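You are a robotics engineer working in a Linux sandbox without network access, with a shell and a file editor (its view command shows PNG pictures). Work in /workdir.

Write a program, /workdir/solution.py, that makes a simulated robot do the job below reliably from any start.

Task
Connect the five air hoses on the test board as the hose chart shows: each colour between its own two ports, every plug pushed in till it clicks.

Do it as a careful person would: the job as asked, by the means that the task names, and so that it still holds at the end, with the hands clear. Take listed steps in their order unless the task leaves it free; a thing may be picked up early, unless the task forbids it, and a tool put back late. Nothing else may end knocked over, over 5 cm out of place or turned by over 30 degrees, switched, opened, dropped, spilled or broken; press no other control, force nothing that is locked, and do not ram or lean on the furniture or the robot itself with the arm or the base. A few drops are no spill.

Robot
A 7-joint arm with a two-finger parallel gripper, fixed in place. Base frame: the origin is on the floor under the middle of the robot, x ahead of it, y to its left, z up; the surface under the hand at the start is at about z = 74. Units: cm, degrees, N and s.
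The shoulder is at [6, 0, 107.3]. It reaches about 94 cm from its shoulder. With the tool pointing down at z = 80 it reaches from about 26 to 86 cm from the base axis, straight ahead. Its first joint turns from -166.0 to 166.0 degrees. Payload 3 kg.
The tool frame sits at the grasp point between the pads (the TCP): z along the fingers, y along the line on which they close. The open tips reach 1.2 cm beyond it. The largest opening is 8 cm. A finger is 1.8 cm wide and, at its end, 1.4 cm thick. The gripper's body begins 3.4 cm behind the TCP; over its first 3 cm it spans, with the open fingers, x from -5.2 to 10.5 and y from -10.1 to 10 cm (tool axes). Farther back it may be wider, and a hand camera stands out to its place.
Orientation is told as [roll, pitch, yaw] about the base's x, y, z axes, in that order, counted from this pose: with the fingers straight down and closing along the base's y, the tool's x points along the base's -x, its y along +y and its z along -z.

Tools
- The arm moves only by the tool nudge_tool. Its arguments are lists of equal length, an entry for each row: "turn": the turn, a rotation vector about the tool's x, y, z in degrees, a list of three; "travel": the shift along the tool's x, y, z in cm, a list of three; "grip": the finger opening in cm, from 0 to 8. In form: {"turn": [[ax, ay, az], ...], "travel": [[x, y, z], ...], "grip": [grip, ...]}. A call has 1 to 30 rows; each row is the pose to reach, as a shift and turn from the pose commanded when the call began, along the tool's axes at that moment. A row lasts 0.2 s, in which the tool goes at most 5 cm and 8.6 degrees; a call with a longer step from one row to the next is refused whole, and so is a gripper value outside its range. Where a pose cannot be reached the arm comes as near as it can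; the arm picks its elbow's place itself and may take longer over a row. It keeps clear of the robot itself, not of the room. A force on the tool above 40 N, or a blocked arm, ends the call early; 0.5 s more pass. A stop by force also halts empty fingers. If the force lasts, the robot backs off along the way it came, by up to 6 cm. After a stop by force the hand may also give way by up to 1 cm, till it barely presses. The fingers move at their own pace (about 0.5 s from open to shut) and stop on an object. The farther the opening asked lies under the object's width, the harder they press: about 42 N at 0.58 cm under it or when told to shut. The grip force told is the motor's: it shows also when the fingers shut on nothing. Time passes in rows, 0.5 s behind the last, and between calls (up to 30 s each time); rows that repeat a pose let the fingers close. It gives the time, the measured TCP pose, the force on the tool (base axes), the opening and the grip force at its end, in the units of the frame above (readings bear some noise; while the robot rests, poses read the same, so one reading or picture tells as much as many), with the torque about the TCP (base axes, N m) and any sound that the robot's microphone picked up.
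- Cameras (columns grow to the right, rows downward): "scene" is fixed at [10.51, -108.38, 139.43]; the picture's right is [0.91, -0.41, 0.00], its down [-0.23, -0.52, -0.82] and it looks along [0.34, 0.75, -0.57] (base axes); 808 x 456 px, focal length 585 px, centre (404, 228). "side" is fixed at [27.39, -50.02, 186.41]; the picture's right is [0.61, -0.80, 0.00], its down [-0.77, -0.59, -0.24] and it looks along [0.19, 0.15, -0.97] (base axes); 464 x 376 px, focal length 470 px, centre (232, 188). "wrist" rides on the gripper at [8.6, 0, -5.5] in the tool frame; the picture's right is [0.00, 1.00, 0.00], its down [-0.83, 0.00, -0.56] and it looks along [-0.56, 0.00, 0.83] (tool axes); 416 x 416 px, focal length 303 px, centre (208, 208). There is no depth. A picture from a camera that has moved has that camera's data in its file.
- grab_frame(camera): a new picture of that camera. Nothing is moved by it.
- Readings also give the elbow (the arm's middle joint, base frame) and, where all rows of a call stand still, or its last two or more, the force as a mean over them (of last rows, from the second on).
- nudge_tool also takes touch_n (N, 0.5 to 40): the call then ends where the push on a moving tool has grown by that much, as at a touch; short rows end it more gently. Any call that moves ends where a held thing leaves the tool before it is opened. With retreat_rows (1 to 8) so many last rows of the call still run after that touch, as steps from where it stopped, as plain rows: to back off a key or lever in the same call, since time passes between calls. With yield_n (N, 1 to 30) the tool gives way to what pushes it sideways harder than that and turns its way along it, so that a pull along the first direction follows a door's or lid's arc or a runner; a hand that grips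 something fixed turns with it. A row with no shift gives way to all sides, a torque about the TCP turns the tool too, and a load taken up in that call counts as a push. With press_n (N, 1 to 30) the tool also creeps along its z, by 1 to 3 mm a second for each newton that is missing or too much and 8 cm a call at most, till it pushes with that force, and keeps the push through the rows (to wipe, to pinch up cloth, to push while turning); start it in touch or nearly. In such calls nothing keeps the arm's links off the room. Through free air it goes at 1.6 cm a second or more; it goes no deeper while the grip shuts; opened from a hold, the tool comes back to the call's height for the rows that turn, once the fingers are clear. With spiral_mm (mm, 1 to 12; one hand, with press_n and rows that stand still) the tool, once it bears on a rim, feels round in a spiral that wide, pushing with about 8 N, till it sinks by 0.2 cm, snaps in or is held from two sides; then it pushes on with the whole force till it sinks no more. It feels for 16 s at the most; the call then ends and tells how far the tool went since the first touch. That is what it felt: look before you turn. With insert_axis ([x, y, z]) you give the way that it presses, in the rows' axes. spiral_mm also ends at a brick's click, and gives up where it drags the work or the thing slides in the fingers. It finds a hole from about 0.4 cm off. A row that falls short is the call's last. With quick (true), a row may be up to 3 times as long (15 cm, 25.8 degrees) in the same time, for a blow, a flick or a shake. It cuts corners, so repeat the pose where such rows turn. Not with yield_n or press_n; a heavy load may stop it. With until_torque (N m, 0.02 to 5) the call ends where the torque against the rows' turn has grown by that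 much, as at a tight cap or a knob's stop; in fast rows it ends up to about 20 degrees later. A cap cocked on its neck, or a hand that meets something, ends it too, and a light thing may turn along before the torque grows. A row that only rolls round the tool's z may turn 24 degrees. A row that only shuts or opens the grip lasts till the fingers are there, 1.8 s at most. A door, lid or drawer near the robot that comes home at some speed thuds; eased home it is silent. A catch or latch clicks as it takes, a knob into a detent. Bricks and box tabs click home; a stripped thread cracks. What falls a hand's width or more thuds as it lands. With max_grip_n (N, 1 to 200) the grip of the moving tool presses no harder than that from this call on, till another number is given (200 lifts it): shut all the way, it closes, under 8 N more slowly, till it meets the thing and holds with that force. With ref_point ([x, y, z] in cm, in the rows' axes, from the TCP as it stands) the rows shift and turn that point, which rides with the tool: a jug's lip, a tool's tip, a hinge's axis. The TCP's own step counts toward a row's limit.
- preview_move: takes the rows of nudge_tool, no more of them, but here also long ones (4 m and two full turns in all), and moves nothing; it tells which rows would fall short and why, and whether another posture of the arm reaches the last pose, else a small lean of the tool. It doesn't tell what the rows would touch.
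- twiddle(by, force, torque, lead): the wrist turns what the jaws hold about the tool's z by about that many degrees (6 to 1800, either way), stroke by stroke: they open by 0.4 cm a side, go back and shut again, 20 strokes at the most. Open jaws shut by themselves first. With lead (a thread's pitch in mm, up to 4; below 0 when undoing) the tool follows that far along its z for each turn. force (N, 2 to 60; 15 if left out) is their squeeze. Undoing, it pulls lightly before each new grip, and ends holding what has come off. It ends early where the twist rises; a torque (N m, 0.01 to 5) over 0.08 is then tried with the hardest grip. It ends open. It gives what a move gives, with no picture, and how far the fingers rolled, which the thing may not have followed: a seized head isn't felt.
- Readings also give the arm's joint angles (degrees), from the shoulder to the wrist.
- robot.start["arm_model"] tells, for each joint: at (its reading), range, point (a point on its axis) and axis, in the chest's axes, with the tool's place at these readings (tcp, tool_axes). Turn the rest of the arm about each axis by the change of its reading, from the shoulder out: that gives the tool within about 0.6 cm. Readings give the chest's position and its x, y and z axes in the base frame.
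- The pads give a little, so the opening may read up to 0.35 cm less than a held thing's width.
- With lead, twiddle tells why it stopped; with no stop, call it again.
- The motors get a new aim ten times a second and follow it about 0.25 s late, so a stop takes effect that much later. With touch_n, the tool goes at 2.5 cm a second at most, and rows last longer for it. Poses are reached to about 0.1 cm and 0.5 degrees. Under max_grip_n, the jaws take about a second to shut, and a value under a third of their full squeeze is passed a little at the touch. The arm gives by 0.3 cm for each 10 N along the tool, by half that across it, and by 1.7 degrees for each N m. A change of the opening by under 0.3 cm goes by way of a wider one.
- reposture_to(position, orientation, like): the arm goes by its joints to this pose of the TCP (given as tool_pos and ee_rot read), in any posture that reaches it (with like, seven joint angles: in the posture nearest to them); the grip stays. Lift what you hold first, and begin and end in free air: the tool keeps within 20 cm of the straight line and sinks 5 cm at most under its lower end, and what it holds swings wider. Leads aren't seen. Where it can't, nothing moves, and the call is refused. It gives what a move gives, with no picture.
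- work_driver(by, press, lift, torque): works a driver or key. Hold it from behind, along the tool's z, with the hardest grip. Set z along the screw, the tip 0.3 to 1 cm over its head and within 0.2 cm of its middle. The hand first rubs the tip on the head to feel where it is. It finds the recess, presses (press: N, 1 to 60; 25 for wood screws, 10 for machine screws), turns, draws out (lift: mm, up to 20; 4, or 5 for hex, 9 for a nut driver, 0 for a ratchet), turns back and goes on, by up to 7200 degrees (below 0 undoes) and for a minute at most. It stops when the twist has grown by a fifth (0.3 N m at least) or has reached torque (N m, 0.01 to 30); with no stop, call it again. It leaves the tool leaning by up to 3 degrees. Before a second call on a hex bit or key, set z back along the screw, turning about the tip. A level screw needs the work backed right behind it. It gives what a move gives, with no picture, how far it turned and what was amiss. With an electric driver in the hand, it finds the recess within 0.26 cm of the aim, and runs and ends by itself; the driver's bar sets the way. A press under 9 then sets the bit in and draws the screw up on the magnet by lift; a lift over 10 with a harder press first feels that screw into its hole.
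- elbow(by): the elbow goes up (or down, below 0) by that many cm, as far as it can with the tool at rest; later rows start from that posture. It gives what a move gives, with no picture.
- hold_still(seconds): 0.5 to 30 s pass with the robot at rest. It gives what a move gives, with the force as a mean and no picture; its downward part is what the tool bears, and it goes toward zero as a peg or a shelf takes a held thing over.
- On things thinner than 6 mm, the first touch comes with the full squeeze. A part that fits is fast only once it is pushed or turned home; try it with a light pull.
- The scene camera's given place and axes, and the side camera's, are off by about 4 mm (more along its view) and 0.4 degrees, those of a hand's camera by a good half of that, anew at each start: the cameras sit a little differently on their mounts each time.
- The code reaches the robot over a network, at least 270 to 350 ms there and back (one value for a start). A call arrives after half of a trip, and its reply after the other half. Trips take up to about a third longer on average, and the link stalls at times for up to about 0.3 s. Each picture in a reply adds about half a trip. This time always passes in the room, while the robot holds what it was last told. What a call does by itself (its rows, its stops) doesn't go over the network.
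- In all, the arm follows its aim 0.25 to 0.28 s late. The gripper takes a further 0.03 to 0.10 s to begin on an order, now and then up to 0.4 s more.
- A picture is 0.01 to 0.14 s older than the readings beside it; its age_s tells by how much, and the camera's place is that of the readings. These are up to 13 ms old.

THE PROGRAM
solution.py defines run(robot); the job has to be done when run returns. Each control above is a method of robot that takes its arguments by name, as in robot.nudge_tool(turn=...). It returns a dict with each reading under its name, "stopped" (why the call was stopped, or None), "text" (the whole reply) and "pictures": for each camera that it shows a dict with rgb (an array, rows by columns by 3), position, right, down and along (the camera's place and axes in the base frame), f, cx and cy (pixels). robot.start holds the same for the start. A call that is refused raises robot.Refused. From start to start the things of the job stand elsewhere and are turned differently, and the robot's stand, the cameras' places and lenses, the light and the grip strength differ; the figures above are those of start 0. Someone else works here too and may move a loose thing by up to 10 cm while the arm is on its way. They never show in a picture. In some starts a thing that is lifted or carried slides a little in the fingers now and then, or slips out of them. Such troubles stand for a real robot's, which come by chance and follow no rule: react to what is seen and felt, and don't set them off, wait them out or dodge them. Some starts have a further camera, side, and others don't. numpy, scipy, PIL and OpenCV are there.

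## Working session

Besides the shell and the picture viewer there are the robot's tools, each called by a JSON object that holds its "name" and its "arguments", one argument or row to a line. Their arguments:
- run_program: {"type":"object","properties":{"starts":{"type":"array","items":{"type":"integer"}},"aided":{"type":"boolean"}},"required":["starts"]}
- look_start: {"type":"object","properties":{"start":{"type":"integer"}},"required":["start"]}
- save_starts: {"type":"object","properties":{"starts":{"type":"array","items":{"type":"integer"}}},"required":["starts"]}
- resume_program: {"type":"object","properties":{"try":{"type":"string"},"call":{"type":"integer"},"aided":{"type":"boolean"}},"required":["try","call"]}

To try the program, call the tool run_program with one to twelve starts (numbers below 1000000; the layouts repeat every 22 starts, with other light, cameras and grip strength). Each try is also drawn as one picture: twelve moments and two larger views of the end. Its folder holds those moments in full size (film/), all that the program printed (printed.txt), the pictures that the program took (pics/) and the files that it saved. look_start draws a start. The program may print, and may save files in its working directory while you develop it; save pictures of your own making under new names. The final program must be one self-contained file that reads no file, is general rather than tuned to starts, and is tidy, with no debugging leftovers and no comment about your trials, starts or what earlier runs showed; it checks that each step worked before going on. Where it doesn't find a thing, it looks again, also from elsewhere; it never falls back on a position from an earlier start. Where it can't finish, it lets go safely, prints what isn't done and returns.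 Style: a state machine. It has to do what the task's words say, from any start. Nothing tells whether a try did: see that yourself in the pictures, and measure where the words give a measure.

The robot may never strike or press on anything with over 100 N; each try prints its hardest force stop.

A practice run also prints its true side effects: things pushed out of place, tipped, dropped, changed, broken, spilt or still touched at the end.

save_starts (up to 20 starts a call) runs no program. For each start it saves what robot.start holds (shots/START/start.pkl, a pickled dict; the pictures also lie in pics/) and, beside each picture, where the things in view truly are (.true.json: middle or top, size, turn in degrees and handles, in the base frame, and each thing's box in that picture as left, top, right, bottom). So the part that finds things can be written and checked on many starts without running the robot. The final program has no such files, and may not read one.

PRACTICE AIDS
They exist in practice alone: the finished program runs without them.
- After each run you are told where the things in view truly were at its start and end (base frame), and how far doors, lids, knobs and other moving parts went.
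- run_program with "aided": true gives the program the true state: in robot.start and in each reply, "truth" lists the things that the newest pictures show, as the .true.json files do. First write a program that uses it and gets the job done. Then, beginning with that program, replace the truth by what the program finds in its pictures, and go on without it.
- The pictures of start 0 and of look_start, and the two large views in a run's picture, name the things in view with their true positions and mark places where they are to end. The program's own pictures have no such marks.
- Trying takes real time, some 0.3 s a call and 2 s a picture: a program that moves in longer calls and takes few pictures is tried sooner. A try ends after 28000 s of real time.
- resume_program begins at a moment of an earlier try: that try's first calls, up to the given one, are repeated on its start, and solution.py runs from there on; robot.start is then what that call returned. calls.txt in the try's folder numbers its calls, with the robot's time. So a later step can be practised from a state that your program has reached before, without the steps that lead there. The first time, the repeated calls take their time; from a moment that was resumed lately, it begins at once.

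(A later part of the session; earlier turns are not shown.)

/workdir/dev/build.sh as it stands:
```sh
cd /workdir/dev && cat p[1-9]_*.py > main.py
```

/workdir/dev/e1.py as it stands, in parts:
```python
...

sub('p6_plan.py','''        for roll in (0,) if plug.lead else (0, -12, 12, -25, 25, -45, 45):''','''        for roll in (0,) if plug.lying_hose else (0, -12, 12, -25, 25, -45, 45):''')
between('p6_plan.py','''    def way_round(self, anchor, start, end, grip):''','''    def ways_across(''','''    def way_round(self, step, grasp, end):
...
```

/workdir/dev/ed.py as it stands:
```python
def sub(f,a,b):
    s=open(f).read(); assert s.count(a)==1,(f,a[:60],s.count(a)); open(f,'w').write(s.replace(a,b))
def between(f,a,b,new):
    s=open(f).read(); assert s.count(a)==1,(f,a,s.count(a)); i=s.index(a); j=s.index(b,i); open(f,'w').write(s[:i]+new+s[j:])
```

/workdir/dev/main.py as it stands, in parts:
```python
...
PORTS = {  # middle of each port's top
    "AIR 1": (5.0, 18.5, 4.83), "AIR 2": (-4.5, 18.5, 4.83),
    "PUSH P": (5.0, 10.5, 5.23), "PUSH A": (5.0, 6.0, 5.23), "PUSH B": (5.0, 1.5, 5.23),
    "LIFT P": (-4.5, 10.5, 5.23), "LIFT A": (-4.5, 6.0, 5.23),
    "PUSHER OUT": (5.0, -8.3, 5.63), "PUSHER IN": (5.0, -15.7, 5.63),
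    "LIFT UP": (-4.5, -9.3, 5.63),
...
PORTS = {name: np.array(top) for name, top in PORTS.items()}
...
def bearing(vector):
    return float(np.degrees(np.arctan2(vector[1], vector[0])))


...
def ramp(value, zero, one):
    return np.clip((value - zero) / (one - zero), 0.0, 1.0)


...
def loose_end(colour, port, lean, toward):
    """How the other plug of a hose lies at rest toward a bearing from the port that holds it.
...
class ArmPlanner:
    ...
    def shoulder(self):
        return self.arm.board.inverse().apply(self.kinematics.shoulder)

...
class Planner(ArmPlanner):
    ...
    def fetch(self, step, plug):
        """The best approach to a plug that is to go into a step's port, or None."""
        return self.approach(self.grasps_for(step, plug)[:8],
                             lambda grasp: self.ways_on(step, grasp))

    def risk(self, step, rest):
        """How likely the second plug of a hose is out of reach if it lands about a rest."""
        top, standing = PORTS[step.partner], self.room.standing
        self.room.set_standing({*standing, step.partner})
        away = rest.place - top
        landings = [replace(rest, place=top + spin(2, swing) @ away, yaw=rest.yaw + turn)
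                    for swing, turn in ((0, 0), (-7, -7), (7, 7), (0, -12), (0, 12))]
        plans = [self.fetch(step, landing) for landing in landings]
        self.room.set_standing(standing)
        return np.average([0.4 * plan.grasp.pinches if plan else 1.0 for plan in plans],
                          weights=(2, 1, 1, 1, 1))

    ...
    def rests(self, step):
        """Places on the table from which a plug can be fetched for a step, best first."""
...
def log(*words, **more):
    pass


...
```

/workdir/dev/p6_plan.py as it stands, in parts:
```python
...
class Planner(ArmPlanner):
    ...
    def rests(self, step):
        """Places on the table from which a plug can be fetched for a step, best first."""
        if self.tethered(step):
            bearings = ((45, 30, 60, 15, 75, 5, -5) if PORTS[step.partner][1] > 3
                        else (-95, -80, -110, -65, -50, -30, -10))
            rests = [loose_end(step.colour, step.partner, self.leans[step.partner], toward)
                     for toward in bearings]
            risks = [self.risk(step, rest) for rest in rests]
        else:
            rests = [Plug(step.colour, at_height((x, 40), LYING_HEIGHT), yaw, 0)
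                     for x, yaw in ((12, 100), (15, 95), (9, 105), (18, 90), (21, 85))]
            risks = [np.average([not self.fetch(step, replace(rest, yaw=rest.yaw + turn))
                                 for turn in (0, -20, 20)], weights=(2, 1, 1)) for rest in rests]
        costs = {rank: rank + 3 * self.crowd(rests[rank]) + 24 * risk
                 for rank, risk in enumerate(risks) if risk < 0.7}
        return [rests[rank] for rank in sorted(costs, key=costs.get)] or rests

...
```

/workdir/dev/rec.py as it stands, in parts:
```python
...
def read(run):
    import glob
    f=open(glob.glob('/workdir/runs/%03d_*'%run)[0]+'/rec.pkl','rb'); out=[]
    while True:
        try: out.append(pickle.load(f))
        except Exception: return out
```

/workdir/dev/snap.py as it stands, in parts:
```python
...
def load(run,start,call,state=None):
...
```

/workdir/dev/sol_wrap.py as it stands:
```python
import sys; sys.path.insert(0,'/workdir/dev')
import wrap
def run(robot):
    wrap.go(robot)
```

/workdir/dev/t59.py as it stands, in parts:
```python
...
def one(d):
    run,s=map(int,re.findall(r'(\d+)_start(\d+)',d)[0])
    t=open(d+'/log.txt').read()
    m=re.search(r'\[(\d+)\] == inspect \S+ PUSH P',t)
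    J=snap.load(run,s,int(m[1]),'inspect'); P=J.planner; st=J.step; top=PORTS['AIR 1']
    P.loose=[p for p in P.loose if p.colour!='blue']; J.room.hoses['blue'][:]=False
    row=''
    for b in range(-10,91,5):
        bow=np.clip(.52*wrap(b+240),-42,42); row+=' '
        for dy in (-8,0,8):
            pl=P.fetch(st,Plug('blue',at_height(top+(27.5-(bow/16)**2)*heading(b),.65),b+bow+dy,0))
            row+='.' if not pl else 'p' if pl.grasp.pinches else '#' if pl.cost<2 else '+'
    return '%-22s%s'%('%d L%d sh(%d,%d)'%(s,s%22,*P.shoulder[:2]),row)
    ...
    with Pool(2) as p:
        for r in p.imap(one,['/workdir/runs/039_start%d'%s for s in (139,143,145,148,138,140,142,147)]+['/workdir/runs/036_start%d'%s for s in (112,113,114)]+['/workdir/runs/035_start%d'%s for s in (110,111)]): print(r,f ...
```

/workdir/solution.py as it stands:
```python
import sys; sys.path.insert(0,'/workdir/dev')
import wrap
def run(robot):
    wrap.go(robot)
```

```bash
cd /workdir/dev; export OMP_NUM_THREADS=1; cat > t60.py <<'EOF'
import snap,sys,re,time,glob
from main import *
from multiprocessing import Pool
def one(d):
    run,s=map(int,re.findall(r'(\d+)_start(\d+)',d)[0])
    t=open(d+'/log.txt').read(); out=[]
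    for port in sys.argv[1:]:
        m=re.search(r'\[(\d+)\] == inspect \S+ '+port,t)
        if not m: continue
        J=snap.load(run,s,int(m[1]),'inspect'); P=J.planner; st=J.step; top=PORTS[st.partner]
        P.loose=[p for p in P.loose if p.colour!=st.colour]; J.room.hoses[st.colour][:]=False
        t0=time.time(); R=P.rests(st); t1=time.time()-t0
        out.append('%s: '%port+' '.join('%d(%.1f)'%(round(bearing(r.place-top)),P.risk(st,r)) for r in R[:4])+' %.0fs'%t1)
    return '%-20s%s'%('%d L%d sh(%d,%d)'%(s,s%22,*P.shoulder[:2]),' | '.join(out))
if __name__=='__main__':
    D=sorted(glob.glob('/workdir/runs/039_start*'))+['/workdir/runs/036_start%d'%s for s in (112,113,114,115)]+['/workdir/runs/035_start%d'%s for s in (110,111,129,130,131)]
    with Pool(2) as p:
        for r in p.imap(one,D): print(r,flush=True)
EOF
timeout 570 python t60.py "PUSH P" "PUSH A"
```

```text
138 L6 sh(-42,10)   PUSH P: 45(0.0) 30(0.0) 60(0.0) 15(0.0) 13s | PUSH A: -80(0.0) -65(0.2) -110(0.1) -95(0.3) 7s
139 L7 sh(-30,24)   PUSH P: 75(0.0) 30(0.3) 15(0.3) 15s | PUSH A: -110(0.0) -80(0.0) -50(0.3) -95(0.0) 8s
140 L8 sh(-41,23)   PUSH P: 45(0.0) 30(0.0) 60(0.0) 75(0.0) 13s | PUSH A: -80(0.0) -110(0.0) -95(0.0) 5s
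141 L9 sh(-42,0)    PUSH P: 45(0.0) 30(0.0) 60(0.0) 75(0.0) 10s | PUSH A: -110(0.0) -65(0.2) -80(0.1) -50(0.2) 8s
142 L10 sh(-41,23)  PUSH P: 45(0.0) 30(0.0) 60(0.0) 15(0.0) 19s | PUSH A: -80(0.0) -95(0.1) -110(0.3) 7s
143 L11 sh(-30,24)  PUSH P: 15(0.0) 75(0.0) 5(0.0) -5(0.0) 17s | PUSH A: -110(0.0) -80(0.0) -50(0.3) -30(0.3) 9s
144 L12 sh(-42,10)  PUSH P: 45(0.0) 30(0.0) 60(0.0) 15(0.0) 13s | PUSH A: -80(0.0) -65(0.2) -110(0.1) -95(0.3) 8s
145 L13 sh(-30,24)  PUSH P: 15(0.0) 75(0.0) 5(0.0) -5(0.0) 16s | PUSH A: -110(0.0) -80(0.0) -30(0.2) -95(0.0) 8s
146 L14 sh(-41,23)  PUSH P: 45(0.0) 30(0.0) 60(0.0) 15(0.0) 17s | PUSH A: -80(0.0) -110(0.0) -95(0.3) 7s
147 L15 sh(-41,18)  PUSH P: 45(0.0) 30(0.0) 60(0.0) 75(0.0) 15s | PUSH A: -80(0.0) -110(0.1) -65(0.3) -95(0.3) 6s
148 L16 sh(-30,34)  PUSH P: 60(0.0) 75(0.0) 5(0.0) 15(0.3) 20s | PUSH A: -110(0.0) -95(0.2) -30(0.7) 7s
149 L17 sh(-42,10)  PUSH P: 45(0.0) 30(0.0) 60(0.0) 15(0.0) 12s | PUSH A: -110(0.0) -65(0.2) -80(0.1) -95(0.3) 8s
112 L2 sh(-30,19)   PUSH P: 30(0.0) 15(0.0) 75(0.0) 5(0.0) 15s | PUSH A: -110(0.0) -95(0.2) 4s
113 L3 sh(-42,-9)   PUSH P: 45(0.0) 60(0.0) 30(0.0) 75(0.0) 10s | PUSH A: -80(0.0) -110(0.0) -65(0.2) -50(0.2) 9s
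114 L4 sh(-42,20)   PUSH P: 45(0.0) 30(0.0) 60(0.0) 75(0.0) 12s | PUSH A: -110(0.0) -80(0.0) -65(0.3) -95(0.0) 5s
115 L5 sh(-41,18)   PUSH P: 45(0.0) 30(0.0) 60(0.0) 75(0.0) 15s | PUSH A: -80(0.0) -110(0.1) -65(0.3) -95(0.3) 6s
110 L0 sh(-30,29)   PUSH P: 5(0.0) 75(0.0) -5(0.0) 15(0.2) 16s | PUSH A: -110(0.0) -10(0.3) -95(0.1) -80(0.4) 8s
111 L1 sh(-42,0)    PUSH P: 45(0.0) 30(0.0) 15(0.0) 5(0.0) 13s | PUSH A: -110(0.0) -65(0.2) -80(0.1) -50(0.2) 6s
129 L19 sh(-41,23)  PUSH P: 45(0.0) 30(0.0) 60(0.0) 15(0.0) 18s | PUSH A: -110(0.0) -80(0.0) -95(0.0) 6s
130 L20 sh(-41,18)  PUSH P: 45(0.0) 30(0.0) 60(0.0) 75(0.0) 16s | PUSH A: -110(0.0) -65(0.3) -95(0.1) -80(0.3) 5s
131 L21 sh(-42,0)   PUSH P: 45(0.0) 30(0.0) 60(0.0) 15(0.0) 13s | PUSH A: -110(0.0) -80(0.1) -65(0.2) -50(0.2) 8s
```

```bash
cd /workdir/dev; for r in 039_start139 036_start117; do echo $r; awk '/== find_plug .* PUSH P/{p=1} /== push .* PUSH P/{p=0} p' ../runs/$r/log.txt | grep -E "plan|close|SETBACK" | cut -c1-220; done; grep -hE "close" ../runs/03[569]*/log.txt | wc -l
```

```text
039_start139
[282]   plan ['blue plug at [18.9 38.   0.6]'] ('blue plug at [18.9 38.   0.6]', np.float64(-4.8), np.float64(3.3333333333333335)) ['blue plug at [ 9.4 43.6  0.6]']
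[287]   close [18.83 37.98  0.65] 15.1 0.0 0.95 0.0 True
[302]   plan ['blue plug at [ 9.  43.8  0.6]'] ('blue plug at [ 9.  43.8  0.6]', np.float64(-2.8), np.float64(3.3333333333333335)) ['blue plug at [15.8 41.6  0.6]']
[307]   close [ 8.95 43.79  0.88] 54.8 11.7 0.95 0.0 True
[322]   plan ['blue plug at [13.8 40.8  0.8]'] ('blue plug at [13.8 40.8  0.8]', np.float64(-1.0), np.float64(3.3333333333333335)) ['blue plug at [21.4 38.   0.6]']
[327]   close [13.74 40.79  0.89] 38.4 12.1 0.95 0.0 True
[342]   plan ['blue plug at [ 9.  43.6  0.8]'] ('blue plug at [ 9.  43.6  0.8]', np.float64(6.6), np.float64(3.3333333333333335)) []
[348]   close [ 8.92 43.55  0.81] 56.6 7.9 0.95 0.0 True
[349] SETBACK cannot get at the blue plug at [ 8.9 43.5  0.8]
[360]   plan ['blue plug at [ 8.9 43.5  0.8]'] ('blue plug at [ 8.9 43.5  0.8]', np.float64(5.2), np.float64(8.333333333333334)) []
[366]   close [ 8.87 43.55  0.86] 57.8 10.6 0.96 0.0 True
036_start117
[356]   plan ['blue plug at [19.7 38.1  0.6]'] ('blue plug at [19.7 38.1  0.6]', np.float64(-4.6), np.float64(3.3333333333333335)) ['blue plug at [ 9.4 43.6  0.6]']
[361]   close [19.74 38.09  0.65] 20.7 0.0 0.95 0.0 True
[376]   plan ['blue plug at [ 9.  43.7  0.6]'] ('blue plug at [ 9.  43.7  0.6]', np.float64(-2.1), np.float64(3.3333333333333335)) ['blue plug at [21.4 38.   0.6]']
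[381]   close [ 8.95 43.64  0.87] 52.5 11.1 0.95 0.0 True
[386] SETBACK the arm stopped short: stopped in row 3: the held thing left the tool; the commanded pose is now the measured one
[395]   plan ['blue plug at [ 7.6 42.8  0.6]'] ('blue plug at [ 7.6 42.8  0.6]', np.float64(6.3), np.float64(11.333333333333334)) ['blue plug at [21.4 38.   0.6]']
[400]   close [ 7.52 42.79  0.83] 52.1 8.9 0.91 0.0 True
[415]   plan ['blue plug at [14.6 41.6  0.6]'] ('blue plug at [14.6 41.6  0.6]', np.float64(-3.5), np.float64(3.3333333333333335)) ['blue plug at [21.4 38.   0.6]']
[420]   close [14.62 41.69  0.94] 40.9 9.8 0.96 0.0 True
[435]   plan ['blue plug at [ 9.1 43.7  1.3]'] ('blue plug at [ 9.1 43.7  1.3]', np.float64(7.4), np.float64(3.3333333333333335)) []
[441]   close [ 9.16 43.69  0.89] 55.7 12.3 0.95 0.0 True
[442] SETBACK cannot get at the blue plug at [ 9.2 43.7  0.9]
[453]   plan ['blue plug at [ 9.2 43.7  0.9]'] ('blue plug at [ 9.2 43.7  0.9]', np.float64(11.0), np.float64(19.333333333333332)) ['blue plug at [21.4 38.   0.6]']
[459]   close [ 9.11 43.72  1.05] 55.6 18.6 0.95 0.0 True
[474]   plan ['blue plug at [14.9 41.   0.6]'] ('blue plug at [14.9 41.   0.6]', np.float64(-4.9), np.float64(3.3333333333333335)) ['blue plug at [21.4 38.   0.6]']
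[479]   close [14.83 41.08  0.84] 41.3 9.8 0.96 0.0 True
[494]   plan ['blue plug at [14.5 41.1  0.8]'] ('blue plug at [14.5 41.1  0.8]', np.float64(5.7), np.float64(8.333333333333334)) []
[499]   close [14.46 41.13  0.86] 41.2 9.0 0.95 0.0 True
485
```

```bash
cd /workdir/dev; export OMP_NUM_THREADS=1; cat > /tmp/e.py <<'EOF'
from ed import *
f='p6_plan.py'
sub(f,'''        return np.average([0.4 * plan.grasp.pinches if plan else 1.0 for plan in plans],
                          weights=(2, 1, 1, 1, 1))''','''        return np.average([0.4 * ramp(plan.cost, 0, 10) if plan else 1.0 for plan in plans],
                          weights=(2, 1, 1, 1, 1))''')
EOF
PYTHONPATH=. python /tmp/e.py; sh build.sh; grep -n "def ramp" -A4 main.py; timeout 570 python t60.py "PUSH P" "PUSH A"
```

```text
439:def ramp(value, zero, one):
440-    return np.clip((value - zero) / (one - zero), 0.0, 1.0)
441-
442-
443-def sight_board(view):
138 L6 sh(-42,10)   PUSH P: 45(0.0) 30(0.0) 60(0.0) 15(0.0) 13s | PUSH A: -80(0.0) -65(0.2) -110(0.1) -95(0.3) 7s
139 L7 sh(-30,24)   PUSH P: 75(0.2) 30(0.4) 15(0.4) 16s | PUSH A: -110(0.0) -80(0.0) -95(0.0) -30(0.5) 9s
140 L8 sh(-41,23)   PUSH P: 30(0.0) 45(0.2) 75(0.0) 60(0.2) 13s | PUSH A: -80(0.0) -110(0.0) -95(0.0) 6s
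141 L9 sh(-42,0)    PUSH P: 45(0.0) 30(0.0) 60(0.0) 75(0.0) 10s | PUSH A: -110(0.0) -80(0.1) -65(0.2) -50(0.3) 8s
142 L10 sh(-41,23)  PUSH P: 30(0.0) 15(0.0) 75(0.0) 45(0.2) 19s | PUSH A: -80(0.0) -95(0.1) -110(0.3) 7s
143 L11 sh(-30,24)  PUSH P: 15(0.0) 5(0.0) -5(0.0) 75(0.1) 17s | PUSH A: -110(0.0) -80(0.0) -95(0.1) -30(0.5) 8s
144 L12 sh(-42,10)  PUSH P: 45(0.0) 30(0.0) 60(0.0) 15(0.0) 13s | PUSH A: -80(0.0) -110(0.1) -65(0.2) -95(0.3) 8s
145 L13 sh(-30,24)  PUSH P: 15(0.0) 5(0.0) -5(0.0) 75(0.2) 16s | PUSH A: -110(0.0) -80(0.0) -95(0.0) -30(0.4) 8s
146 L14 sh(-41,23)  PUSH P: 30(0.0) 15(0.0) 45(0.2) 75(0.0) 17s | PUSH A: -80(0.0) -110(0.0) -95(0.3) 6s
147 L15 sh(-41,18)  PUSH P: 45(0.1) 30(0.1) 75(0.0) 60(0.2) 15s | PUSH A: -80(0.0) -110(0.0) -65(0.4) -95(0.3) 6s
148 L16 sh(-30,34)  PUSH P: 60(0.1) 75(0.1) 5(0.1) 15(0.4) 20s | PUSH A: -110(0.0) -95(0.2) 8s
149 L17 sh(-42,10)  PUSH P: 45(0.0) 30(0.0) 60(0.0) 15(0.0) 13s | PUSH A: -110(0.0) -80(0.1) -65(0.2) -95(0.2) 8s
112 L2 sh(-30,19)   PUSH P: 15(0.0) 30(0.1) 5(0.0) -5(0.0) 15s | PUSH A: -110(0.0) -95(0.2) 4s
113 L3 sh(-42,-9)   PUSH P: 45(0.0) 60(0.0) 75(0.0) 30(0.1) 10s | PUSH A: -80(0.0) -110(0.0) -65(0.2) -50(0.4) 9s
114 L4 sh(-42,20)   PUSH P: 30(0.0) 45(0.1) 75(0.0) 60(0.2) 12s | PUSH A: -110(0.0) -80(0.0) -95(0.0) -65(0.4) 6s
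115 L5 sh(-41,18)   PUSH P: 45(0.1) 30(0.1) 75(0.0) 60(0.2) 15s | PUSH A: -80(0.0) -110(0.1) -65(0.4) -95(0.3) 6s
110 L0 sh(-30,29)   PUSH P: 5(0.0) -5(0.0) 15(0.2) 75(0.2) 18s | PUSH A: -110(0.0) -95(0.1) -80(0.4) -10(0.5) 8s
111 L1 sh(-42,0)    PUSH P: 45(0.0) 30(0.0) 15(0.0) 5(0.0) 14s | PUSH A: -110(0.0) -80(0.1) -65(0.2) -50(0.3) 6s
129 L19 sh(-41,23)  PUSH P: 30(0.0) 15(0.0) 75(0.0) 45(0.2) 18s | PUSH A: -110(0.0) -80(0.0) -95(0.0) 7s
130 L20 sh(-41,18)  PUSH P: 45(0.1) 30(0.1) 75(0.0) 60(0.2) 16s | PUSH A: -110(0.0) -65(0.4) -95(0.1) -80(0.3) 6s
131 L21 sh(-42,0)   PUSH P: 45(0.0) 30(0.0) 60(0.0) 15(0.0) 13s | PUSH A: -110(0.0) -80(0.1) -65(0.2) -50(0.3) 8s
```

```bash
cd /workdir/dev; export OMP_NUM_THREADS=1; cat > t61.py <<'EOF'
import snap,sys,re,time,glob
from main import *
from multiprocessing import Pool
B=range(-12,91,4)
def one(d):
    run,s=map(int,re.findall(r'(\d+)_start(\d+)',d)[0])
    t=open(d+'/log.txt').read()
    m=re.search(r'\[(\d+)\] == inspect \S+ PUSH P',t)
    J=snap.load(run,s,int(m[1]),'inspect'); P=J.planner; st=J.step; top=PORTS['AIR 1']
    P.loose=[p for p in P.loose if p.colour!='blue']; J.room.hoses['blue'][:]=False
    rows=[]
    for dy in (-8,0,8):
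        row=''
        for b in B:
            r=loose_end('blue','AIR 1',-60,b); pl=P.fetch(st,replace(r,yaw=r.yaw+dy))
            row+='   .' if not pl else '%4d'%pl.cost
        rows.append('%-22s%s'%('%d L%d sh(%d,%d) %d'%(s,s%22,*P.shoulder[:2],dy),row))
    return '\n'.join(rows)
if __name__=='__main__':
    print(' '*22+''.join('%4d'%b for b in B))
    with Pool(2) as p:
        for r in p.imap(one,['/workdir/runs/039_start%d'%s for s in (139,143,148,140)]+['/workdir/runs/036_start112','/workdir/runs/035_start110']): print(r,flush=True)
EOF
timeout 570 python t61.py
```

```text
                       -12  -8  -4   0   4   8  12  16  20  24  28  32  36  40  44  48  52  56  60  64  68  72  76  80  84  88
139 L7 sh(-30,24) -8     .   .   .   .   .   .   .  -3  -3  -2  -1   0   1   3   9   .   .   .   .   .   .   3   2   2   .   .
139 L7 sh(-30,24) 0      .   .   .   .   .   .   .   0   0   0   4   7  10   .   .   .   .   .   .   .   6   9   3   0   .   .
139 L7 sh(-30,24) 8      .   .   .   .   .   .   2   4   6   9   .   .   .   .   .   .   .   .   .   .   .   8   4   3   .   .
143 L11 sh(-30,24) -8   -4  -5  -6  -8  -8  -7  -6  -4  -5  -4  -2   0   0   2   8   .   .   .   .   .   .   3   2   2   .   .
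143 L11 sh(-30,24) 0    -8  -8  -6  -6  -3  -3  -3  -1  -1   0   3   6  10   .   .   .   .   .   .   .   6   3   2   1   .   .
143 L11 sh(-30,24) 8    -7  -4  -3  -2   0   0   0   3   5   8   .   .   .   .   .   .   .   .   5  10   2   3   4   3   .   .
148 L16 sh(-30,34) -8    .   .   .  -4  -3  -1   0   0   2   2   4   8   8   8   9   7   8   9   4   2   6   6   2   1  28   2
148 L16 sh(-30,34) 0     .   .   .   0   1   3   5   6   8   .   .   .   .   .   .   6   4   3   3   7   1   7   1   2   7   .
148 L16 sh(-30,34) 8     .   .   3   3   6  10   .   .   .   .   .   .   .   .   6   3   2   1   1   1   4   3   2   3   .   .
140 L8 sh(-41,23) -8     .   .   .   .   .   .   .   .   .  -2   0   0   1   2   4   3   5   7   5   7   3   1   1  -2   .  -1
140 L8 sh(-41,23) 0      .   .   .   .   .   .   .   .   .   0   0   2   3   2   5   5   4   3   5   3   0   1  -2  -7   .   0
140 L8 sh(-41,23) 8      .   .   .   .   .   .   .   .   .   0   0   0   2   4   3   3   3   3   3   1   1   0  -5  -5   .   .
112 L2 sh(-30,19) -8    -5  -5  -5  -5  -2  -6  -6  -6  -5  -4  -2  -2  -2   3   2   5   .   .   .   .   6   4   2   0   .   .
112 L2 sh(-30,19) 0     -2  -1  -6  -6  -5  -5  -3  -2  -3  -1   1   2   4   7   .   .   .   .   .  11   .   4   4   1   .   .
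112 L2 sh(-30,19) 8     -6  -6  -5  -3  -2  -1   0   0   1   2   5   9   .   .   .   .   .   .   7   8   2   2   1   2   .   .
110 L0 sh(-30,29) -8     .  -8  -8  -8  -6  -6  -5  -3  -1  -1   0   2   4   .   8   .   .   .   .   9   5   .   4   1   .   .
110 L0 sh(-30,29) 0     -7  -6  -4  -3  -2   0   0   1   4   6   .   .   .   .   .   .   .   .   9   .   6   .   2   3   .   .
110 L0 sh(-30,29) 8     -5  -2  -1   0   1   3   4   .   .   .   .   .   .   .   .   .   .   6  11   .   3   .   6   4   .   .
```

```bash
cd /workdir/dev; export OMP_NUM_THREADS=1; cat > /tmp/e.py <<'EOF'
from ed import *
f='p6_plan.py'
sub(f,'(45, 30, 60, 15, 75, 5, -5)','(45, 30, 60, 22, 12, 75, 3)')
EOF
PYTHONPATH=. python /tmp/e.py; sh build.sh; cp sol_wrap.py ../solution.py; cat dry.py | head -40; timeout 500 python -u dry.py 7 2>&1 | tail -15
```

```text
"""dry run: solution.py has to get as far as its first robot call"""
import os,pickle,runpy
os.makedirs('/tmp/x_start%s'%os.sys.argv[1],exist_ok=True); os.chdir('/tmp/x_start%s'%os.sys.argv[1])
class R:
    start=pickle.load(open('/workdir/shots/0/start.pkl','rb'))
    class Refused(Exception): pass
    def __getattr__(s,n): print('first call',n); os._exit(0)
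runpy.run_path('/workdir/solution.py')['run'](R())
first call grab_frame
```

{"name": "run_program", "arguments": {
  "starts": [1107,1111,1113,1116,1100,1102,1108,1110,1129,1138,1122,1105]
}}

```text
start 1107: the program ran to its end; ended at 1163 s after 376 calls; force stops 0; side effects: none; picture: runs/040_start1107/film.png
truly, at the start (base frame, cm): blue air hose middle [51.4, -45.5, 74.4]; blue hose plug middle [50.9, -28.1, 74.6], turned 2.0 degrees; blue hose plug middle [52.0, -62.9, 74.6], turned 2.0 degrees; blue air hose middle [57.7, -8.8, 74.4]; blue hose plug middle [55.7, 8.5, 74.6], turned 7.0 degrees; blue hose plug middle [59.7, -26.1, 74.6], turned 7.0 degrees; red air hose middle [55.4, -47.1, 74.4]; red hose plug middle [55.3, -29.7, 74.6], turned 0.0 degrees; red hose plug middle [55.5, -64.5, 74.6], turned 0.0 degrees; yellow air hose middle [50.4, -4.5, 74.4]; yellow hose plug middle [49.6, 12.9, 74.6], turned 3.0 degrees; yellow hose plug middle [51.3, -21.9, 74.6], turned 3.0 degrees; green air hose middle [59.2, 5.1, 74.4]; green hose plug middle [58.5, 22.5, 74.6], turned 2.0 degrees; green hose plug middle [60.0, -12.3, 74.6], turned 2.0 degrees; hose chart middle [75.6, -13.2, 87.3], turned -84.0 degrees
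truly, at the end (base frame, cm): blue air hose middle [41.7, -6.4, 87.4]; blue hose plug middle [41.5, -14.0, 80.4], turned -149.0 degrees; blue hose plug middle [41.5, -6.0, 80.0], turned -29.0 degrees; blue air hose middle [32.7, -8.8, 89.3]; blue hose plug middle [32.0, -14.0, 80.4], turned 115.0 degrees; blue hose plug middle [32.0, -6.0, 80.0], turned 107.0 degrees; red air hose middle [42.8, -29.0, 86.1]; red hose plug middle [41.5, -32.8, 80.8], turned -90.0 degrees; red hose plug middle [41.5, -18.5, 80.4], turned 64.0 degrees; yellow air hose middle [42.8, -33.1, 87.8]; yellow hose plug middle [41.5, -40.2, 80.8], turned -85.0 degrees; yellow hose plug middle [41.6, -23.0, 80.4], turned 27.0 degrees; green air hose middle [34.0, -27.6, 88.3]; green hose plug middle [32.0, -33.8, 80.8], turned -79.0 degrees; green hose plug middle [32.0, -18.5, 80.4], turned 31.0 degrees
LIFT P: cannot get at the blue plug at [19.2 32.8  0.6]
All five hoses are connected.

start 1111: the program ran to its end; ended at 1010 s after 323 calls; force stops 0; side effects: none; picture: runs/040_start1111/film.png
truly, at the start (base frame, cm): blue air hose middle [51.6, -49.9, 74.4]; blue hose plug middle [51.5, -32.5, 74.6], turned 0.0 degrees; blue hose plug middle [51.7, -67.3, 74.6], turned 0.0 degrees; blue air hose middle [64.7, -12.6, 74.4]; blue hose plug middle [66.4, 4.7, 74.6], turned -6.0 degrees; blue hose plug middle [62.9, -29.9, 74.6], turned -6.0 degrees; red air hose middle [57.8, -50.9, 74.4]; red hose plug middle [58.9, -33.6, 74.6], turned -4.0 degrees; red hose plug middle [56.8, -68.3, 74.6], turned -4.0 degrees; yellow air hose middle [52.1, -7.9, 74.4]; yellow hose plug middle [50.1, 9.4, 74.6], turned 7.0 degrees; yellow hose plug middle [54.2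, -25.1, 74.6], turned 7.0 degrees; green air hose middle [60.6, 0.4, 74.4]; green hose plug middle [59.9, 17.8, 74.6], turned 2.0 degrees; green hose plug middle [61.3, -17.0, 74.6], turned 2.0 degrees
truly, at the end (base frame, cm): blue air hose middle [42.9, -6.8, 87.5]; blue hose plug middle [41.6, -14.0, 80.4], turned -149.0 degrees; blue hose plug middle [41.5, -6.0, 80.0], turned -55.0 degrees; blue air hose middle [32.3, -7.9, 89.1]; blue hose plug middle [32.0, -14.0, 80.4], turned 109.0 degrees; blue hose plug middle [32.0, -6.0, 80.0], turned 57.0 degrees; red air hose middle [42.8, -28.9, 85.9]; red hose plug middle [41.5, -32.8, 80.8], turned -91.0 degrees; red hose plug middle [41.5, -18.5, 80.4], turned 31.0 degrees; yellow air hose middle [42.7, -33.3, 88.0]; yellow hose plug middle [41.5, -40.2, 80.8], turned -84.0 degrees; yellow hose plug middle [41.5, -23.0, 80.4], turned 59.0 degrees; green air hose middle [34.1, -27.5, 88.3]; green hose plug middle [32.0, -33.8, 80.8], turned -78.0 degrees; green hose plug middle [32.0, -18.5, 80.4], turned 28.0 degrees
All five hoses are connected.

start 1113: the program ran to its end; ended at 1091 s after 341 calls; force stops 0; side effects: none; picture: runs/040_start1113/film.png
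truly, at the start (base frame, cm): blue air hose middle [51.1, -47.8, 74.4]; blue hose plug middle [50.7, -30.4, 74.6], turned 1.0 degrees; blue hose plug middle [51.5, -65.2, 74.6], turned 1.0 degrees; blue air hose middle [54.7, -4.7, 74.4]; blue hose plug middle [55.4, 12.7, 74.6], turned -2.0 degrees; blue hose plug middle [54.1, -22.1, 74.6], turned -2.0 degrees; red air hose middle [63.2, -43.0, 74.4]; red hose plug middle [59.7, -26.0, 74.6], turned 12.0 degrees; red hose plug middle [66.7, -60.0, 74.6], turned 12.0 degrees; yellow air hose middle [50.4, -0.4, 74.4]; yellow hose plug middle [50.8, 17.0, 74.6], turned -1.0 degrees; yellow hose plug middle [50.1, -17.8, 74.6], turned -1.0 degrees; green air hose middle [61.5, -1.4, 74.4]; green hose plug middle [63.8, 15.8, 74.6], turned -8.0 degrees; green hose plug middle [59.2, -18.7, 74.6], turned -8.0 degrees
truly, at the end (base frame, cm): blue air hose middle [41.3, -6.3, 87.2]; blue hose plug middle [41.5, -14.0, 80.4], turned -144.0 degrees; blue hose plug middle [41.5, -6.0, 80.0], turned -31.0 degrees; blue air hose middle [31.9, -7.9, 89.0]; blue hose plug middle [32.0, -6.0, 80.0], turned -104.0 degrees; blue hose plug middle [32.0, -14.0, 80.4], turned -64.0 degrees; red air hose middle [41.8, -25.5, 86.0]; red hose plug middle [41.5, -18.5, 80.4], turned -131.0 degrees; red hose plug middle [41.5, -32.8, 80.8], turned 90.0 degrees; yellow air hose middle [42.5, -33.2, 87.8]; yellow hose plug middle [41.5, -40.2, 80.8], turned -85.0 degrees; yellow hose plug middle [41.5, -23.0, 80.4], turned 32.0 degrees; green air hose middle [34.6, -28.6, 86.4]; green hose plug middle [32.0, -18.5, 80.4], turned -150.0 degrees; green hose plug middle [32.0, -33.8, 80.8], turned 101.0 degrees
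All five hoses are connected.

start 1116: the program ran to its end; ended at 1354 s after 441 calls; force stops 0; side effects: none; picture: runs/040_start1116/film.png
truly, at the start (base frame, cm): blue air hose middle [47.5, -59.7, 74.4]; blue hose plug middle [51.0, -42.6, 74.6], turned -11.0 degrees; blue hose plug middle [44.0, -76.7, 74.6], turned -11.0 degrees; blue air hose middle [55.2, -15.0, 74.4]; blue hose plug middle [55.8, 2.4, 74.6], turned -2.0 degrees; blue hose plug middle [54.6, -32.4, 74.6], turned -2.0 degrees; red air hose middle [53.1, -57.1, 74.4]; red hose plug middle [57.8, -40.3, 74.6], turned -16.0 degrees; red hose plug middle [48.4, -73.8, 74.6], turned -16.0 degrees; yellow air hose middle [52.4, -7.1, 74.4]; yellow hose plug middle [53.3, 10.3, 74.6], turned -3.0 degrees; yellow hose plug middle [51.4, -24.4, 74.6], turned -3.0 degrees; green air hose middle [62.2, -16.0, 74.4]; green hose plug middle [64.6, 1.2, 74.6], turned -8.0 degrees; green hose plug middle [59.9, -33.3, 74.6], turned -8.0 degrees; hose chart middle [74.4, -38.2, 87.3], turned -85.0 degrees
truly, at the end (base frame, cm): blue air hose middle [41.6, -16.6, 86.7]; blue hose plug middle [41.5, -24.0, 80.4], turned -77.0 degrees; blue hose plug middle [41.5, -16.0, 80.0], turned -31.0 degrees; blue air hose middle [31.8, -17.7, 89.0]; blue hose plug middle [32.0, -24.0, 80.4], turned 116.0 degrees; blue hose plug middle [32.0, -16.0, 80.0], turned 48.0 degrees; red air hose middle [43.1, -38.1, 86.9]; red hose plug middle [41.5, -28.5, 80.4], turned -150.0 degrees; red hose plug middle [41.5, -42.8, 80.8], turned 90.0 degrees; yellow air hose middle [42.6, -43.1, 87.7]; yellow hose plug middle [41.6, -33.0, 80.4], turned -180.0 degrees; yellow hose plug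 middle [41.5, -50.2, 80.8], turned 97.0 degrees; green air hose middle [34.0, -37.4, 88.4]; green hose plug middle [32.0, -43.8, 80.8], turned -79.0 degrees; green hose plug middle [32.0, -28.5, 80.4], turned 32.0 degrees
All five hoses are connected.

start 1100: the program ran to its end; ended at 1354 s after 441 calls; force stops 0; side effects: none; picture: runs/040_start1100/film.png
truly, at the start (base frame, cm): blue air hose middle [51.7, -51.4, 74.4]; blue hose plug middle [51.0, -34.0, 74.6], turned 2.0 degrees; blue hose plug middle [52.4, -68.8, 74.6], turned 2.0 degrees; blue air hose middle [55.5, -7.2, 74.4]; blue hose plug middle [55.5, 10.2, 74.6], turned 0.0 degrees; blue hose plug middle [55.5, -24.6, 74.6], turned 0.0 degrees; red air hose middle [56.4, -54.5, 74.4]; red hose plug middle [56.4, -37.1, 74.6], turned 0.0 degrees; red hose plug middle [56.4, -71.9, 74.6], turned 0.0 degrees; yellow air hose middle [49.3, -5.3, 74.4]; yellow hose plug middle [49.1, 12.1, 74.6], turned 1.0 degrees; yellow hose plug middle [49.5, -22.7, 74.6], turned 1.0 degrees; green air hose middle [62.4, -5.8, 74.4]; green hose plug middle [63.6, 11.5, 74.6], turned -4.0 degrees; green hose plug middle [61.3, -23.2, 74.6], turned -4.0 degrees
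truly, at the end (base frame, cm): blue air hose middle [39.2, -17.6, 87.8]; blue hose plug middle [41.4, -19.0, 80.4], turned 135.0 degrees; blue hose plug middle [41.5, -11.0, 80.0], turned 89.0 degrees; blue air hose middle [32.2, -13.0, 89.1]; blue hose plug middle [32.0, -19.0, 80.4], turned 115.0 degrees; blue hose plug middle [32.0, -11.0, 80.0], turned 73.0 degrees; red air hose middle [43.5, -33.1, 87.4]; red hose plug middle [41.5, -37.8, 80.8], turned -90.0 degrees; red hose plug middle [41.5, -23.5, 80.4], turned 9.0 degrees; yellow air hose middle [43.8, -38.7, 86.8]; yellow hose plug middle [41.5, -45.2, 80.8], turned 155.0 degrees; yellow hose plug middle [41.5, -28.0, 80.4], turned 149.0 degrees; green air hose middle [33.9, -32.4, 88.4]; green hose plug middle [32.0, -38.8, 80.8], turned -79.0 degrees; green hose plug middle [32.0, -23.5, 80.4], turned 46.0 degrees
PUSHER IN: the arm stopped short: stopped in row 7: the held thing left the tool; the commanded pose is now the measured one
AIR 1: cannot get at the blue plug at [ 15.9 -39.2   0.6]
AIR 1: cannot get at the blue plug at [ 15.9 -39.2   0.6]
All five hoses are connected.

start 1102: the program ran to its end; ended at 1748 s after 602 calls; force stops 0; side effects: none; picture: runs/040_start1102/film.png
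truly, at the start (base frame, cm): blue air hose middle [47.1, -42.4, 74.4]; blue hose plug middle [50.8, -25.4, 74.6], turned -12.0 degrees; blue hose plug middle [43.4, -59.4, 74.6], turned -12.0 degrees; blue air hose middle [56.9, 3.2, 74.6]; blue hose plug middle [54.1, 19.9, 74.6], turned 0.0 degrees; blue hose plug middle [65.6, -11.5, 74.7], turned 42.0 degrees; red air hose middle [56.7, -43.3, 74.4]; red hose plug middle [58.1, -26.0, 74.6], turned -4.0 degrees; red hose plug middle [55.4, -60.7, 74.6], turned -4.0 degrees; yellow air hose middle [52.3, -2.5, 74.4]; yellow hose plug middle [49.1, 14.6, 74.6], turned 10.0 degrees; yellow hose plug middle [55.0, -19.7, 74.6], turned 7.0 degrees; green air hose middle [58.9, 7.0, 74.3]; green hose plug middle [58.5, 24.4, 74.6], turned 0.0 degrees; green hose plug middle [58.8, -10.4, 74.7], turned -4.0 degrees
truly, at the end (base frame, cm): blue air hose middle [41.3, -1.3, 87.1]; blue hose plug middle [41.5, -9.0, 80.4], turned -109.0 degrees; blue hose plug middle [41.5, -1.0, 80.0], turned -34.0 degrees; blue air hose middle [32.8, -2.9, 89.0]; blue hose plug middle [32.0, -9.1, 80.4], turned 168.0 degrees; blue hose plug middle [32.0, -1.0, 80.0], turned 43.0 degrees; red air hose middle [42.1, -24.3, 85.6]; red hose plug middle [41.5, -13.5, 80.4], turned -92.0 degrees; red hose plug middle [41.5, -27.8, 80.8], turned 118.0 degrees; yellow air hose middle [41.9, -26.8, 89.2]; yellow hose plug middle [41.5, -35.2, 80.8], turned -83.0 degrees; yellow hose plug middle [41.5, -18.0, 80.4], turned 123.0 degrees; green air hose middle [34.1, -22.6, 88.2]; green hose plug middle [32.0, -28.8, 80.8], turned -79.0 degrees; green hose plug middle [32.0, -13.5, 80.4], turned 32.0 degrees
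LIFT UP: the arm stopped short: stopped in row 6: the held thing left the tool; the commanded pose is now the measured one
PUSH P: the arm stopped short: stopped in row 5: the held thing left the tool; the commanded pose is now the measured one
PUSH A: the plug sits badly in the fingers
All five hoses are connected.

start 1108: the program ran to its end; ended at 1301 s after 407 calls; force stops 0; side effects: none; picture: runs/040_start1108/film.png
truly, at the start (base frame, cm): blue air hose middle [49.9, 53.3, 74.4]; blue hose plug middle [32.8, 56.0, 74.6], turned 83.0 degrees; blue hose plug middle [66.9, 49.3, 74.6], turned 73.0 degrees; blue air hose middle [6.4, 61.0, 74.4]; blue hose plug middle [-11.0, 61.0, 74.6], turned 90.0 degrees; blue hose plug middle [23.8, 61.0, 74.6], turned 90.0 degrees; red air hose middle [60.9, 54.5, 74.4]; red hose plug middle [44.1, 58.9, 74.6], turned 75.0 degrees; red hose plug middle [77.8, 50.0, 74.6], turned 75.0 degrees; yellow air hose middle [9.2, 56.9, 74.4]; yellow hose plug middle [-8.2, 56.6, 74.6], turned 91.0 degrees; yellow hose plug middle [26.6, 57.2, 74.6], turned 91.0 degrees; green air hose middle [5.2, 65.4, 74.4]; green hose plug middle [-12.1, 66.2, 74.6], turned 87.0 degrees; green hose plug middle [22.6, 64.6, 74.6], turned 87.0 degrees
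truly, at the end (base frame, cm): blue air hose middle [11.6, 47.2, 87.1]; blue hose plug middle [11.0, 46.5, 80.0], turned -120.0 degrees; blue hose plug middle [19.0, 46.5, 80.4], turned -178.0 degrees; blue air hose middle [12.8, 37.4, 89.0]; blue hose plug middle [19.0, 37.0, 80.4], turned -158.0 degrees; blue hose plug middle [11.0, 37.1, 80.0], turned 139.0 degrees; red air hose middle [34.0, 47.2, 86.3]; red hose plug middle [37.8, 46.5, 80.8], turned -25.0 degrees; red hose plug middle [23.5, 46.5, 80.4], turned 133.0 degrees; yellow air hose middle [38.1, 47.7, 87.8]; yellow hose plug middle [45.2, 46.5, 80.8], turned 12.0 degrees; yellow hose plug middle [28.0, 46.5, 80.4], turned 120.0 degrees; green air hose middle [32.1, 38.8, 88.6]; green hose plug middle [38.7, 37.0, 80.8], turned 11.0 degrees; green hose plug middle [23.5, 37.0, 80.4], turned 133.0 degrees
LIFT P: the arm stopped short: stopped in row 8: the held thing left the tool; the commanded pose is now the measured one
All five hoses are connected.

start 1110: the program ran to its end; ended at 1306 s after 420 calls; force stops 0; side effects: none; picture: runs/040_start1110/film.png
truly, at the start (base frame, cm): blue air hose middle [56.3, 53.8, 74.4]; blue hose plug middle [39.3, 57.2, 74.6], turned 79.0 degrees; blue hose plug middle [73.4, 50.4, 74.6], turned 79.0 degrees; blue air hose middle [8.1, 60.2, 74.4]; blue hose plug middle [-9.3, 59.6, 74.6], turned 92.0 degrees; blue hose plug middle [25.4, 60.7, 74.7], turned 86.0 degrees; red air hose middle [52.7, 64.4, 74.4]; red hose plug middle [35.7, 68.0, 74.6], turned 78.0 degrees; red hose plug middle [69.7, 60.8, 74.6], turned 78.0 degrees; yellow air hose middle [14.8, 59.3, 74.4]; yellow hose plug middle [-2.2, 55.8, 74.6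], turned 101.0 degrees; yellow hose plug middle [31.8, 62.9, 74.6], turned 102.0 degrees; green air hose middle [7.0, 69.6, 74.4]; green hose plug middle [-9.7, 74.3, 74.6], turned 74.0 degrees; green hose plug middle [23.8, 64.9, 74.6], turned 74.0 degrees
truly, at the end (base frame, cm): blue air hose middle [14.6, 46.2, 88.3]; blue hose plug middle [11.0, 46.5, 80.0], turned -146.0 degrees; blue hose plug middle [19.0, 46.5, 80.4], turned 179.0 degrees; blue air hose middle [13.3, 37.4, 89.2]; blue hose plug middle [19.0, 37.0, 80.4], turned 146.0 degrees; blue hose plug middle [11.0, 37.1, 80.0], turned -159.0 degrees; red air hose middle [34.0, 47.6, 85.7]; red hose plug middle [23.5, 46.5, 80.4], turned -170.0 degrees; red hose plug middle [37.8, 46.5, 80.8], turned -62.0 degrees; yellow air hose middle [38.4, 47.7, 87.7]; yellow hose plug middle [45.2, 46.5, 80.8], turned 8.0 degrees; yellow hose plug middle [28.0, 46.5, 80.4], turned 145.0 degrees; green air hose middle [32.3, 38.7, 88.6]; green hose plug middle [38.8, 37.0, 80.8], turned 4.0 degrees; green hose plug middle [23.5, 37.0, 80.4], turned 121.0 degrees
AIR 2: the arm stopped short: stopped in row 5: the held thing left the tool; the commanded pose is now the measured one
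PUSH A: the arm stopped short: stopped in row 8: the held thing left the tool; the commanded pose is now the measured one
All five hoses are connected.

start 1129: the program ran to its end; ended at 1144 s after 350 calls; force stops 0; side effects: none; picture: runs/040_start1129/film.png
truly, at the start (base frame, cm): blue air hose middle [51.4, -45.5, 74.4]; blue hose plug middle [50.9, -28.1, 74.6], turned 2.0 degrees; blue hose plug middle [52.0, -62.9, 74.6], turned 2.0 degrees; blue air hose middle [57.7, -8.8, 74.4]; blue hose plug middle [55.7, 8.5, 74.6], turned 7.0 degrees; blue hose plug middle [59.7, -26.1, 74.6], turned 7.0 degrees; red air hose middle [55.4, -47.1, 74.4]; red hose plug middle [55.3, -29.7, 74.6], turned 0.0 degrees; red hose plug middle [55.5, -64.5, 74.6], turned 0.0 degrees; yellow air hose middle [50.4, -4.5, 74.4]; yellow hose plug middle [49.6, 12.9, 74.6], turned 3.0 degrees; yellow hose plug middle [51.3, -21.9, 74.6], turned 3.0 degrees; green air hose middle [59.2, 5.1, 74.4]; green hose plug middle [58.5, 22.5, 74.6], turned 2.0 degrees; green hose plug middle [60.0, -12.3, 74.6], turned 2.0 degrees; hose chart middle [75.6, -13.2, 87.3], turned -84.0 degrees
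truly, at the end (base frame, cm): blue air hose middle [41.8, -6.3, 87.4]; blue hose plug middle [41.5, -14.0, 80.4], turned -151.0 degrees; blue hose plug middle [41.5, -6.0, 80.0], turned -30.0 degrees; blue air hose middle [32.6, -9.0, 89.4]; blue hose plug middle [32.0, -14.1, 80.4], turned 113.0 degrees; blue hose plug middle [32.0, -6.0, 80.1], turned 107.0 degrees; red air hose middle [41.0, -25.0, 89.3]; red hose plug middle [41.5, -32.8, 80.8], turned -90.0 degrees; red hose plug middle [41.5, -18.5, 80.4], turned 1.0 degrees; yellow air hose middle [42.4, -33.2, 87.8]; yellow hose plug middle [41.5, -40.2, 80.8], turned -85.0 degrees; yellow hose plug middle [41.5, -23.0, 80.4], turned 29.0 degrees; green air hose middle [34.1, -27.6, 88.3]; green hose plug middle [32.0, -33.8, 80.8], turned -80.0 degrees; green hose plug middle [32.0, -18.5, 80.4], turned 30.0 degrees
All five hoses are connected.

start 1138: the program ran to its end; ended at 1404 s after 450 calls; force stops 0; side effects: none; picture: runs/040_start1138/film.png
truly, at the start (base frame, cm): blue air hose middle [47.5, -59.7, 74.4]; blue hose plug middle [51.0, -42.6, 74.6], turned -11.0 degrees; blue hose plug middle [44.0, -76.7, 74.6], turned -11.0 degrees; blue air hose middle [55.2, -15.0, 74.4]; blue hose plug middle [55.8, 2.4, 74.6], turned -2.0 degrees; blue hose plug middle [54.6, -32.4, 74.6], turned -2.0 degrees; red air hose middle [53.1, -57.1, 74.4]; red hose plug middle [57.8, -40.3, 74.6], turned -16.0 degrees; red hose plug middle [48.4, -73.8, 74.6], turned -16.0 degrees; yellow air hose middle [52.4, -7.1, 74.4]; yellow hose plug middle [53.3, 10.3, 74.6], turned -3.0 degrees; yellow hose plug middle [51.4, -24.4, 74.6], turned -3.0 degrees; green air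 hose middle [62.2, -16.0, 74.4]; green hose plug middle [64.6, 1.2, 74.6], turned -8.0 degrees; green hose plug middle [59.9, -33.3, 74.6], turned -8.0 degrees
truly, at the end (base frame, cm): blue air hose middle [42.6, -16.5, 87.2]; blue hose plug middle [41.5, -24.0, 80.4], turned -167.0 degrees; blue hose plug middle [41.4, -16.0, 80.0], turned -58.0 degrees; blue air hose middle [32.4, -18.0, 89.1]; blue hose plug middle [32.0, -24.0, 80.4], turned 114.0 degrees; blue hose plug middle [32.0, -16.0, 80.0], turned 76.0 degrees; red air hose middle [43.1, -38.3, 86.2]; red hose plug middle [41.5, -28.5, 80.4], turned 179.0 degrees; red hose plug middle [41.5, -42.8, 80.8], turned 92.0 degrees; yellow air hose middle [42.4, -43.2, 87.5]; yellow hose plug middle [41.5, -33.0, 80.4], turned -179.0 degrees; yellow hose plug middle [41.5, -50.2, 80.8], turned 99.0 degrees; green air hose middle [33.7, -37.4, 88.5]; green hose plug middle [32.0, -43.8, 80.8], turned -82.0 degrees; green hose plug middle [32.0, -28.5, 80.4], turned 61.0 degrees
All five hoses are connected.

start 1122: the program ran to its end; ended at 1029 s after 325 calls; force stops 0; side effects: none; picture: runs/040_start1122/film.png
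truly, at the start (base frame, cm): blue air hose middle [51.7, -51.4, 74.4]; blue hose plug middle [51.0, -34.0, 74.6], turned 2.0 degrees; blue hose plug middle [52.4, -68.8, 74.6], turned 2.0 degrees; blue air hose middle [55.5, -7.2, 74.4]; blue hose plug middle [55.5, 10.2, 74.6], turned 0.0 degrees; blue hose plug middle [55.5, -24.6, 74.6], turned 0.0 degrees; red air hose middle [56.4, -54.5, 74.4]; red hose plug middle [56.4, -37.1, 74.6], turned 0.0 degrees; red hose plug middle [56.4, -71.9, 74.6], turned 0.0 degrees; yellow air hose middle [49.3, -5.3, 74.4]; yellow hose plug middle [49.1, 12.1, 74.6], turned 1.0 degrees; yellow hose plug middle [49.5, -22.7, 74.6], turned 1.0 degrees; green air hose middle [62.4, -5.8, 74.4]; green hose plug middle [63.6, 11.5, 74.6], turned -4.0 degrees; green hose plug middle [61.3, -23.2, 74.6], turned -4.0 degrees
truly, at the end (base frame, cm): blue air hose middle [41.7, -11.7, 87.5]; blue hose plug middle [41.5, -19.0, 80.4], turned -133.0 degrees; blue hose plug middle [41.5, -11.0, 80.0], turned -31.0 degrees; blue air hose middle [32.3, -13.0, 89.2]; blue hose plug middle [32.0, -19.1, 80.4], turned 119.0 degrees; blue hose plug middle [32.1, -10.9, 80.1], turned 75.0 degrees; red air hose middle [42.8, -33.7, 84.2]; red hose plug middle [41.5, -37.8, 80.8], turned -90.0 degrees; red hose plug middle [41.5, -23.5, 80.4], turned 32.0 degrees; yellow air hose middle [43.3, -38.1, 87.3]; yellow hose plug middle [41.5, -45.2, 80.8], turned -56.0 degrees; yellow hose plug middle [41.5, -28.0, 80.4], turned 29.0 degrees; green air hose middle [34.1, -32.4, 88.5]; green hose plug middle [32.0, -38.8, 80.8], turned -80.0 degrees; green hose plug middle [32.1, -23.5, 80.4], turned 60.0 degrees
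All five hoses are connected.

start 1105: the program ran to its end; ended at 1331 s after 420 calls; force stops 0; side effects: none; picture: runs/040_start1105/film.png
truly, at the start (base frame, cm): blue air hose middle [46.7, 55.1, 74.4]; blue hose plug middle [29.3, 55.2, 74.6], turned 90.0 degrees; blue hose plug middle [64.1, 55.0, 74.6], turned 90.0 degrees; blue air hose middle [-4.3, 58.2, 74.4]; blue hose plug middle [-21.7, 58.5, 74.6], turned 89.0 degrees; blue hose plug middle [13.1, 57.9, 74.6], turned 89.0 degrees; red air hose middle [39.0, 60.1, 74.4]; red hose plug middle [21.6, 60.0, 74.6], turned 90.0 degrees; red hose plug middle [56.4, 60.2, 74.6], turned 90.0 degrees; yellow air hose middle [3.3, 54.2, 74.4]; yellow hose plug middle [-14.0, 52.6, 74.6], turned 95.0 degrees; yellow hose plug middle [20.6, 55.8, 74.6], turned 95.0 degrees; green air hose middle [9.1, 64.9, 74.4]; green hose plug middle [-8.3, 65.5, 74.6], turned 88.0 degrees; green hose plug middle [26.5, 64.3, 74.6], turned 88.0 degrees
truly, at the end (base frame, cm): blue air hose middle [9.5, 46.0, 88.4]; blue hose plug middle [6.0, 46.5, 80.0], turned -148.0 degrees; blue hose plug middle [14.0, 46.5, 80.4], turned -178.0 degrees; blue air hose middle [8.2, 36.8, 89.2]; blue hose plug middle [14.0, 37.0, 80.4], turned -154.0 degrees; blue hose plug middle [6.0, 37.0, 80.0], turned 170.0 degrees; red air hose middle [28.6, 47.8, 83.4]; red hose plug middle [32.8, 46.5, 80.8], turned 3.0 degrees; red hose plug middle [18.5, 46.5, 80.4], turned 73.0 degrees; yellow air hose middle [33.3, 47.5, 87.6]; yellow hose plug middle [40.1, 46.5, 80.8], turned 6.0 degrees; yellow hose plug middle [23.0, 46.5, 80.4], turned 121.0 degrees; green air hose middle [27.4, 39.1, 88.4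]; green hose plug middle [33.7, 37.0, 80.8], turned 12.0 degrees; green hose plug middle [18.5, 37.0, 80.4], turned 121.0 degrees
PUSH A: the plug did not go in
All five hoses are connected.
```

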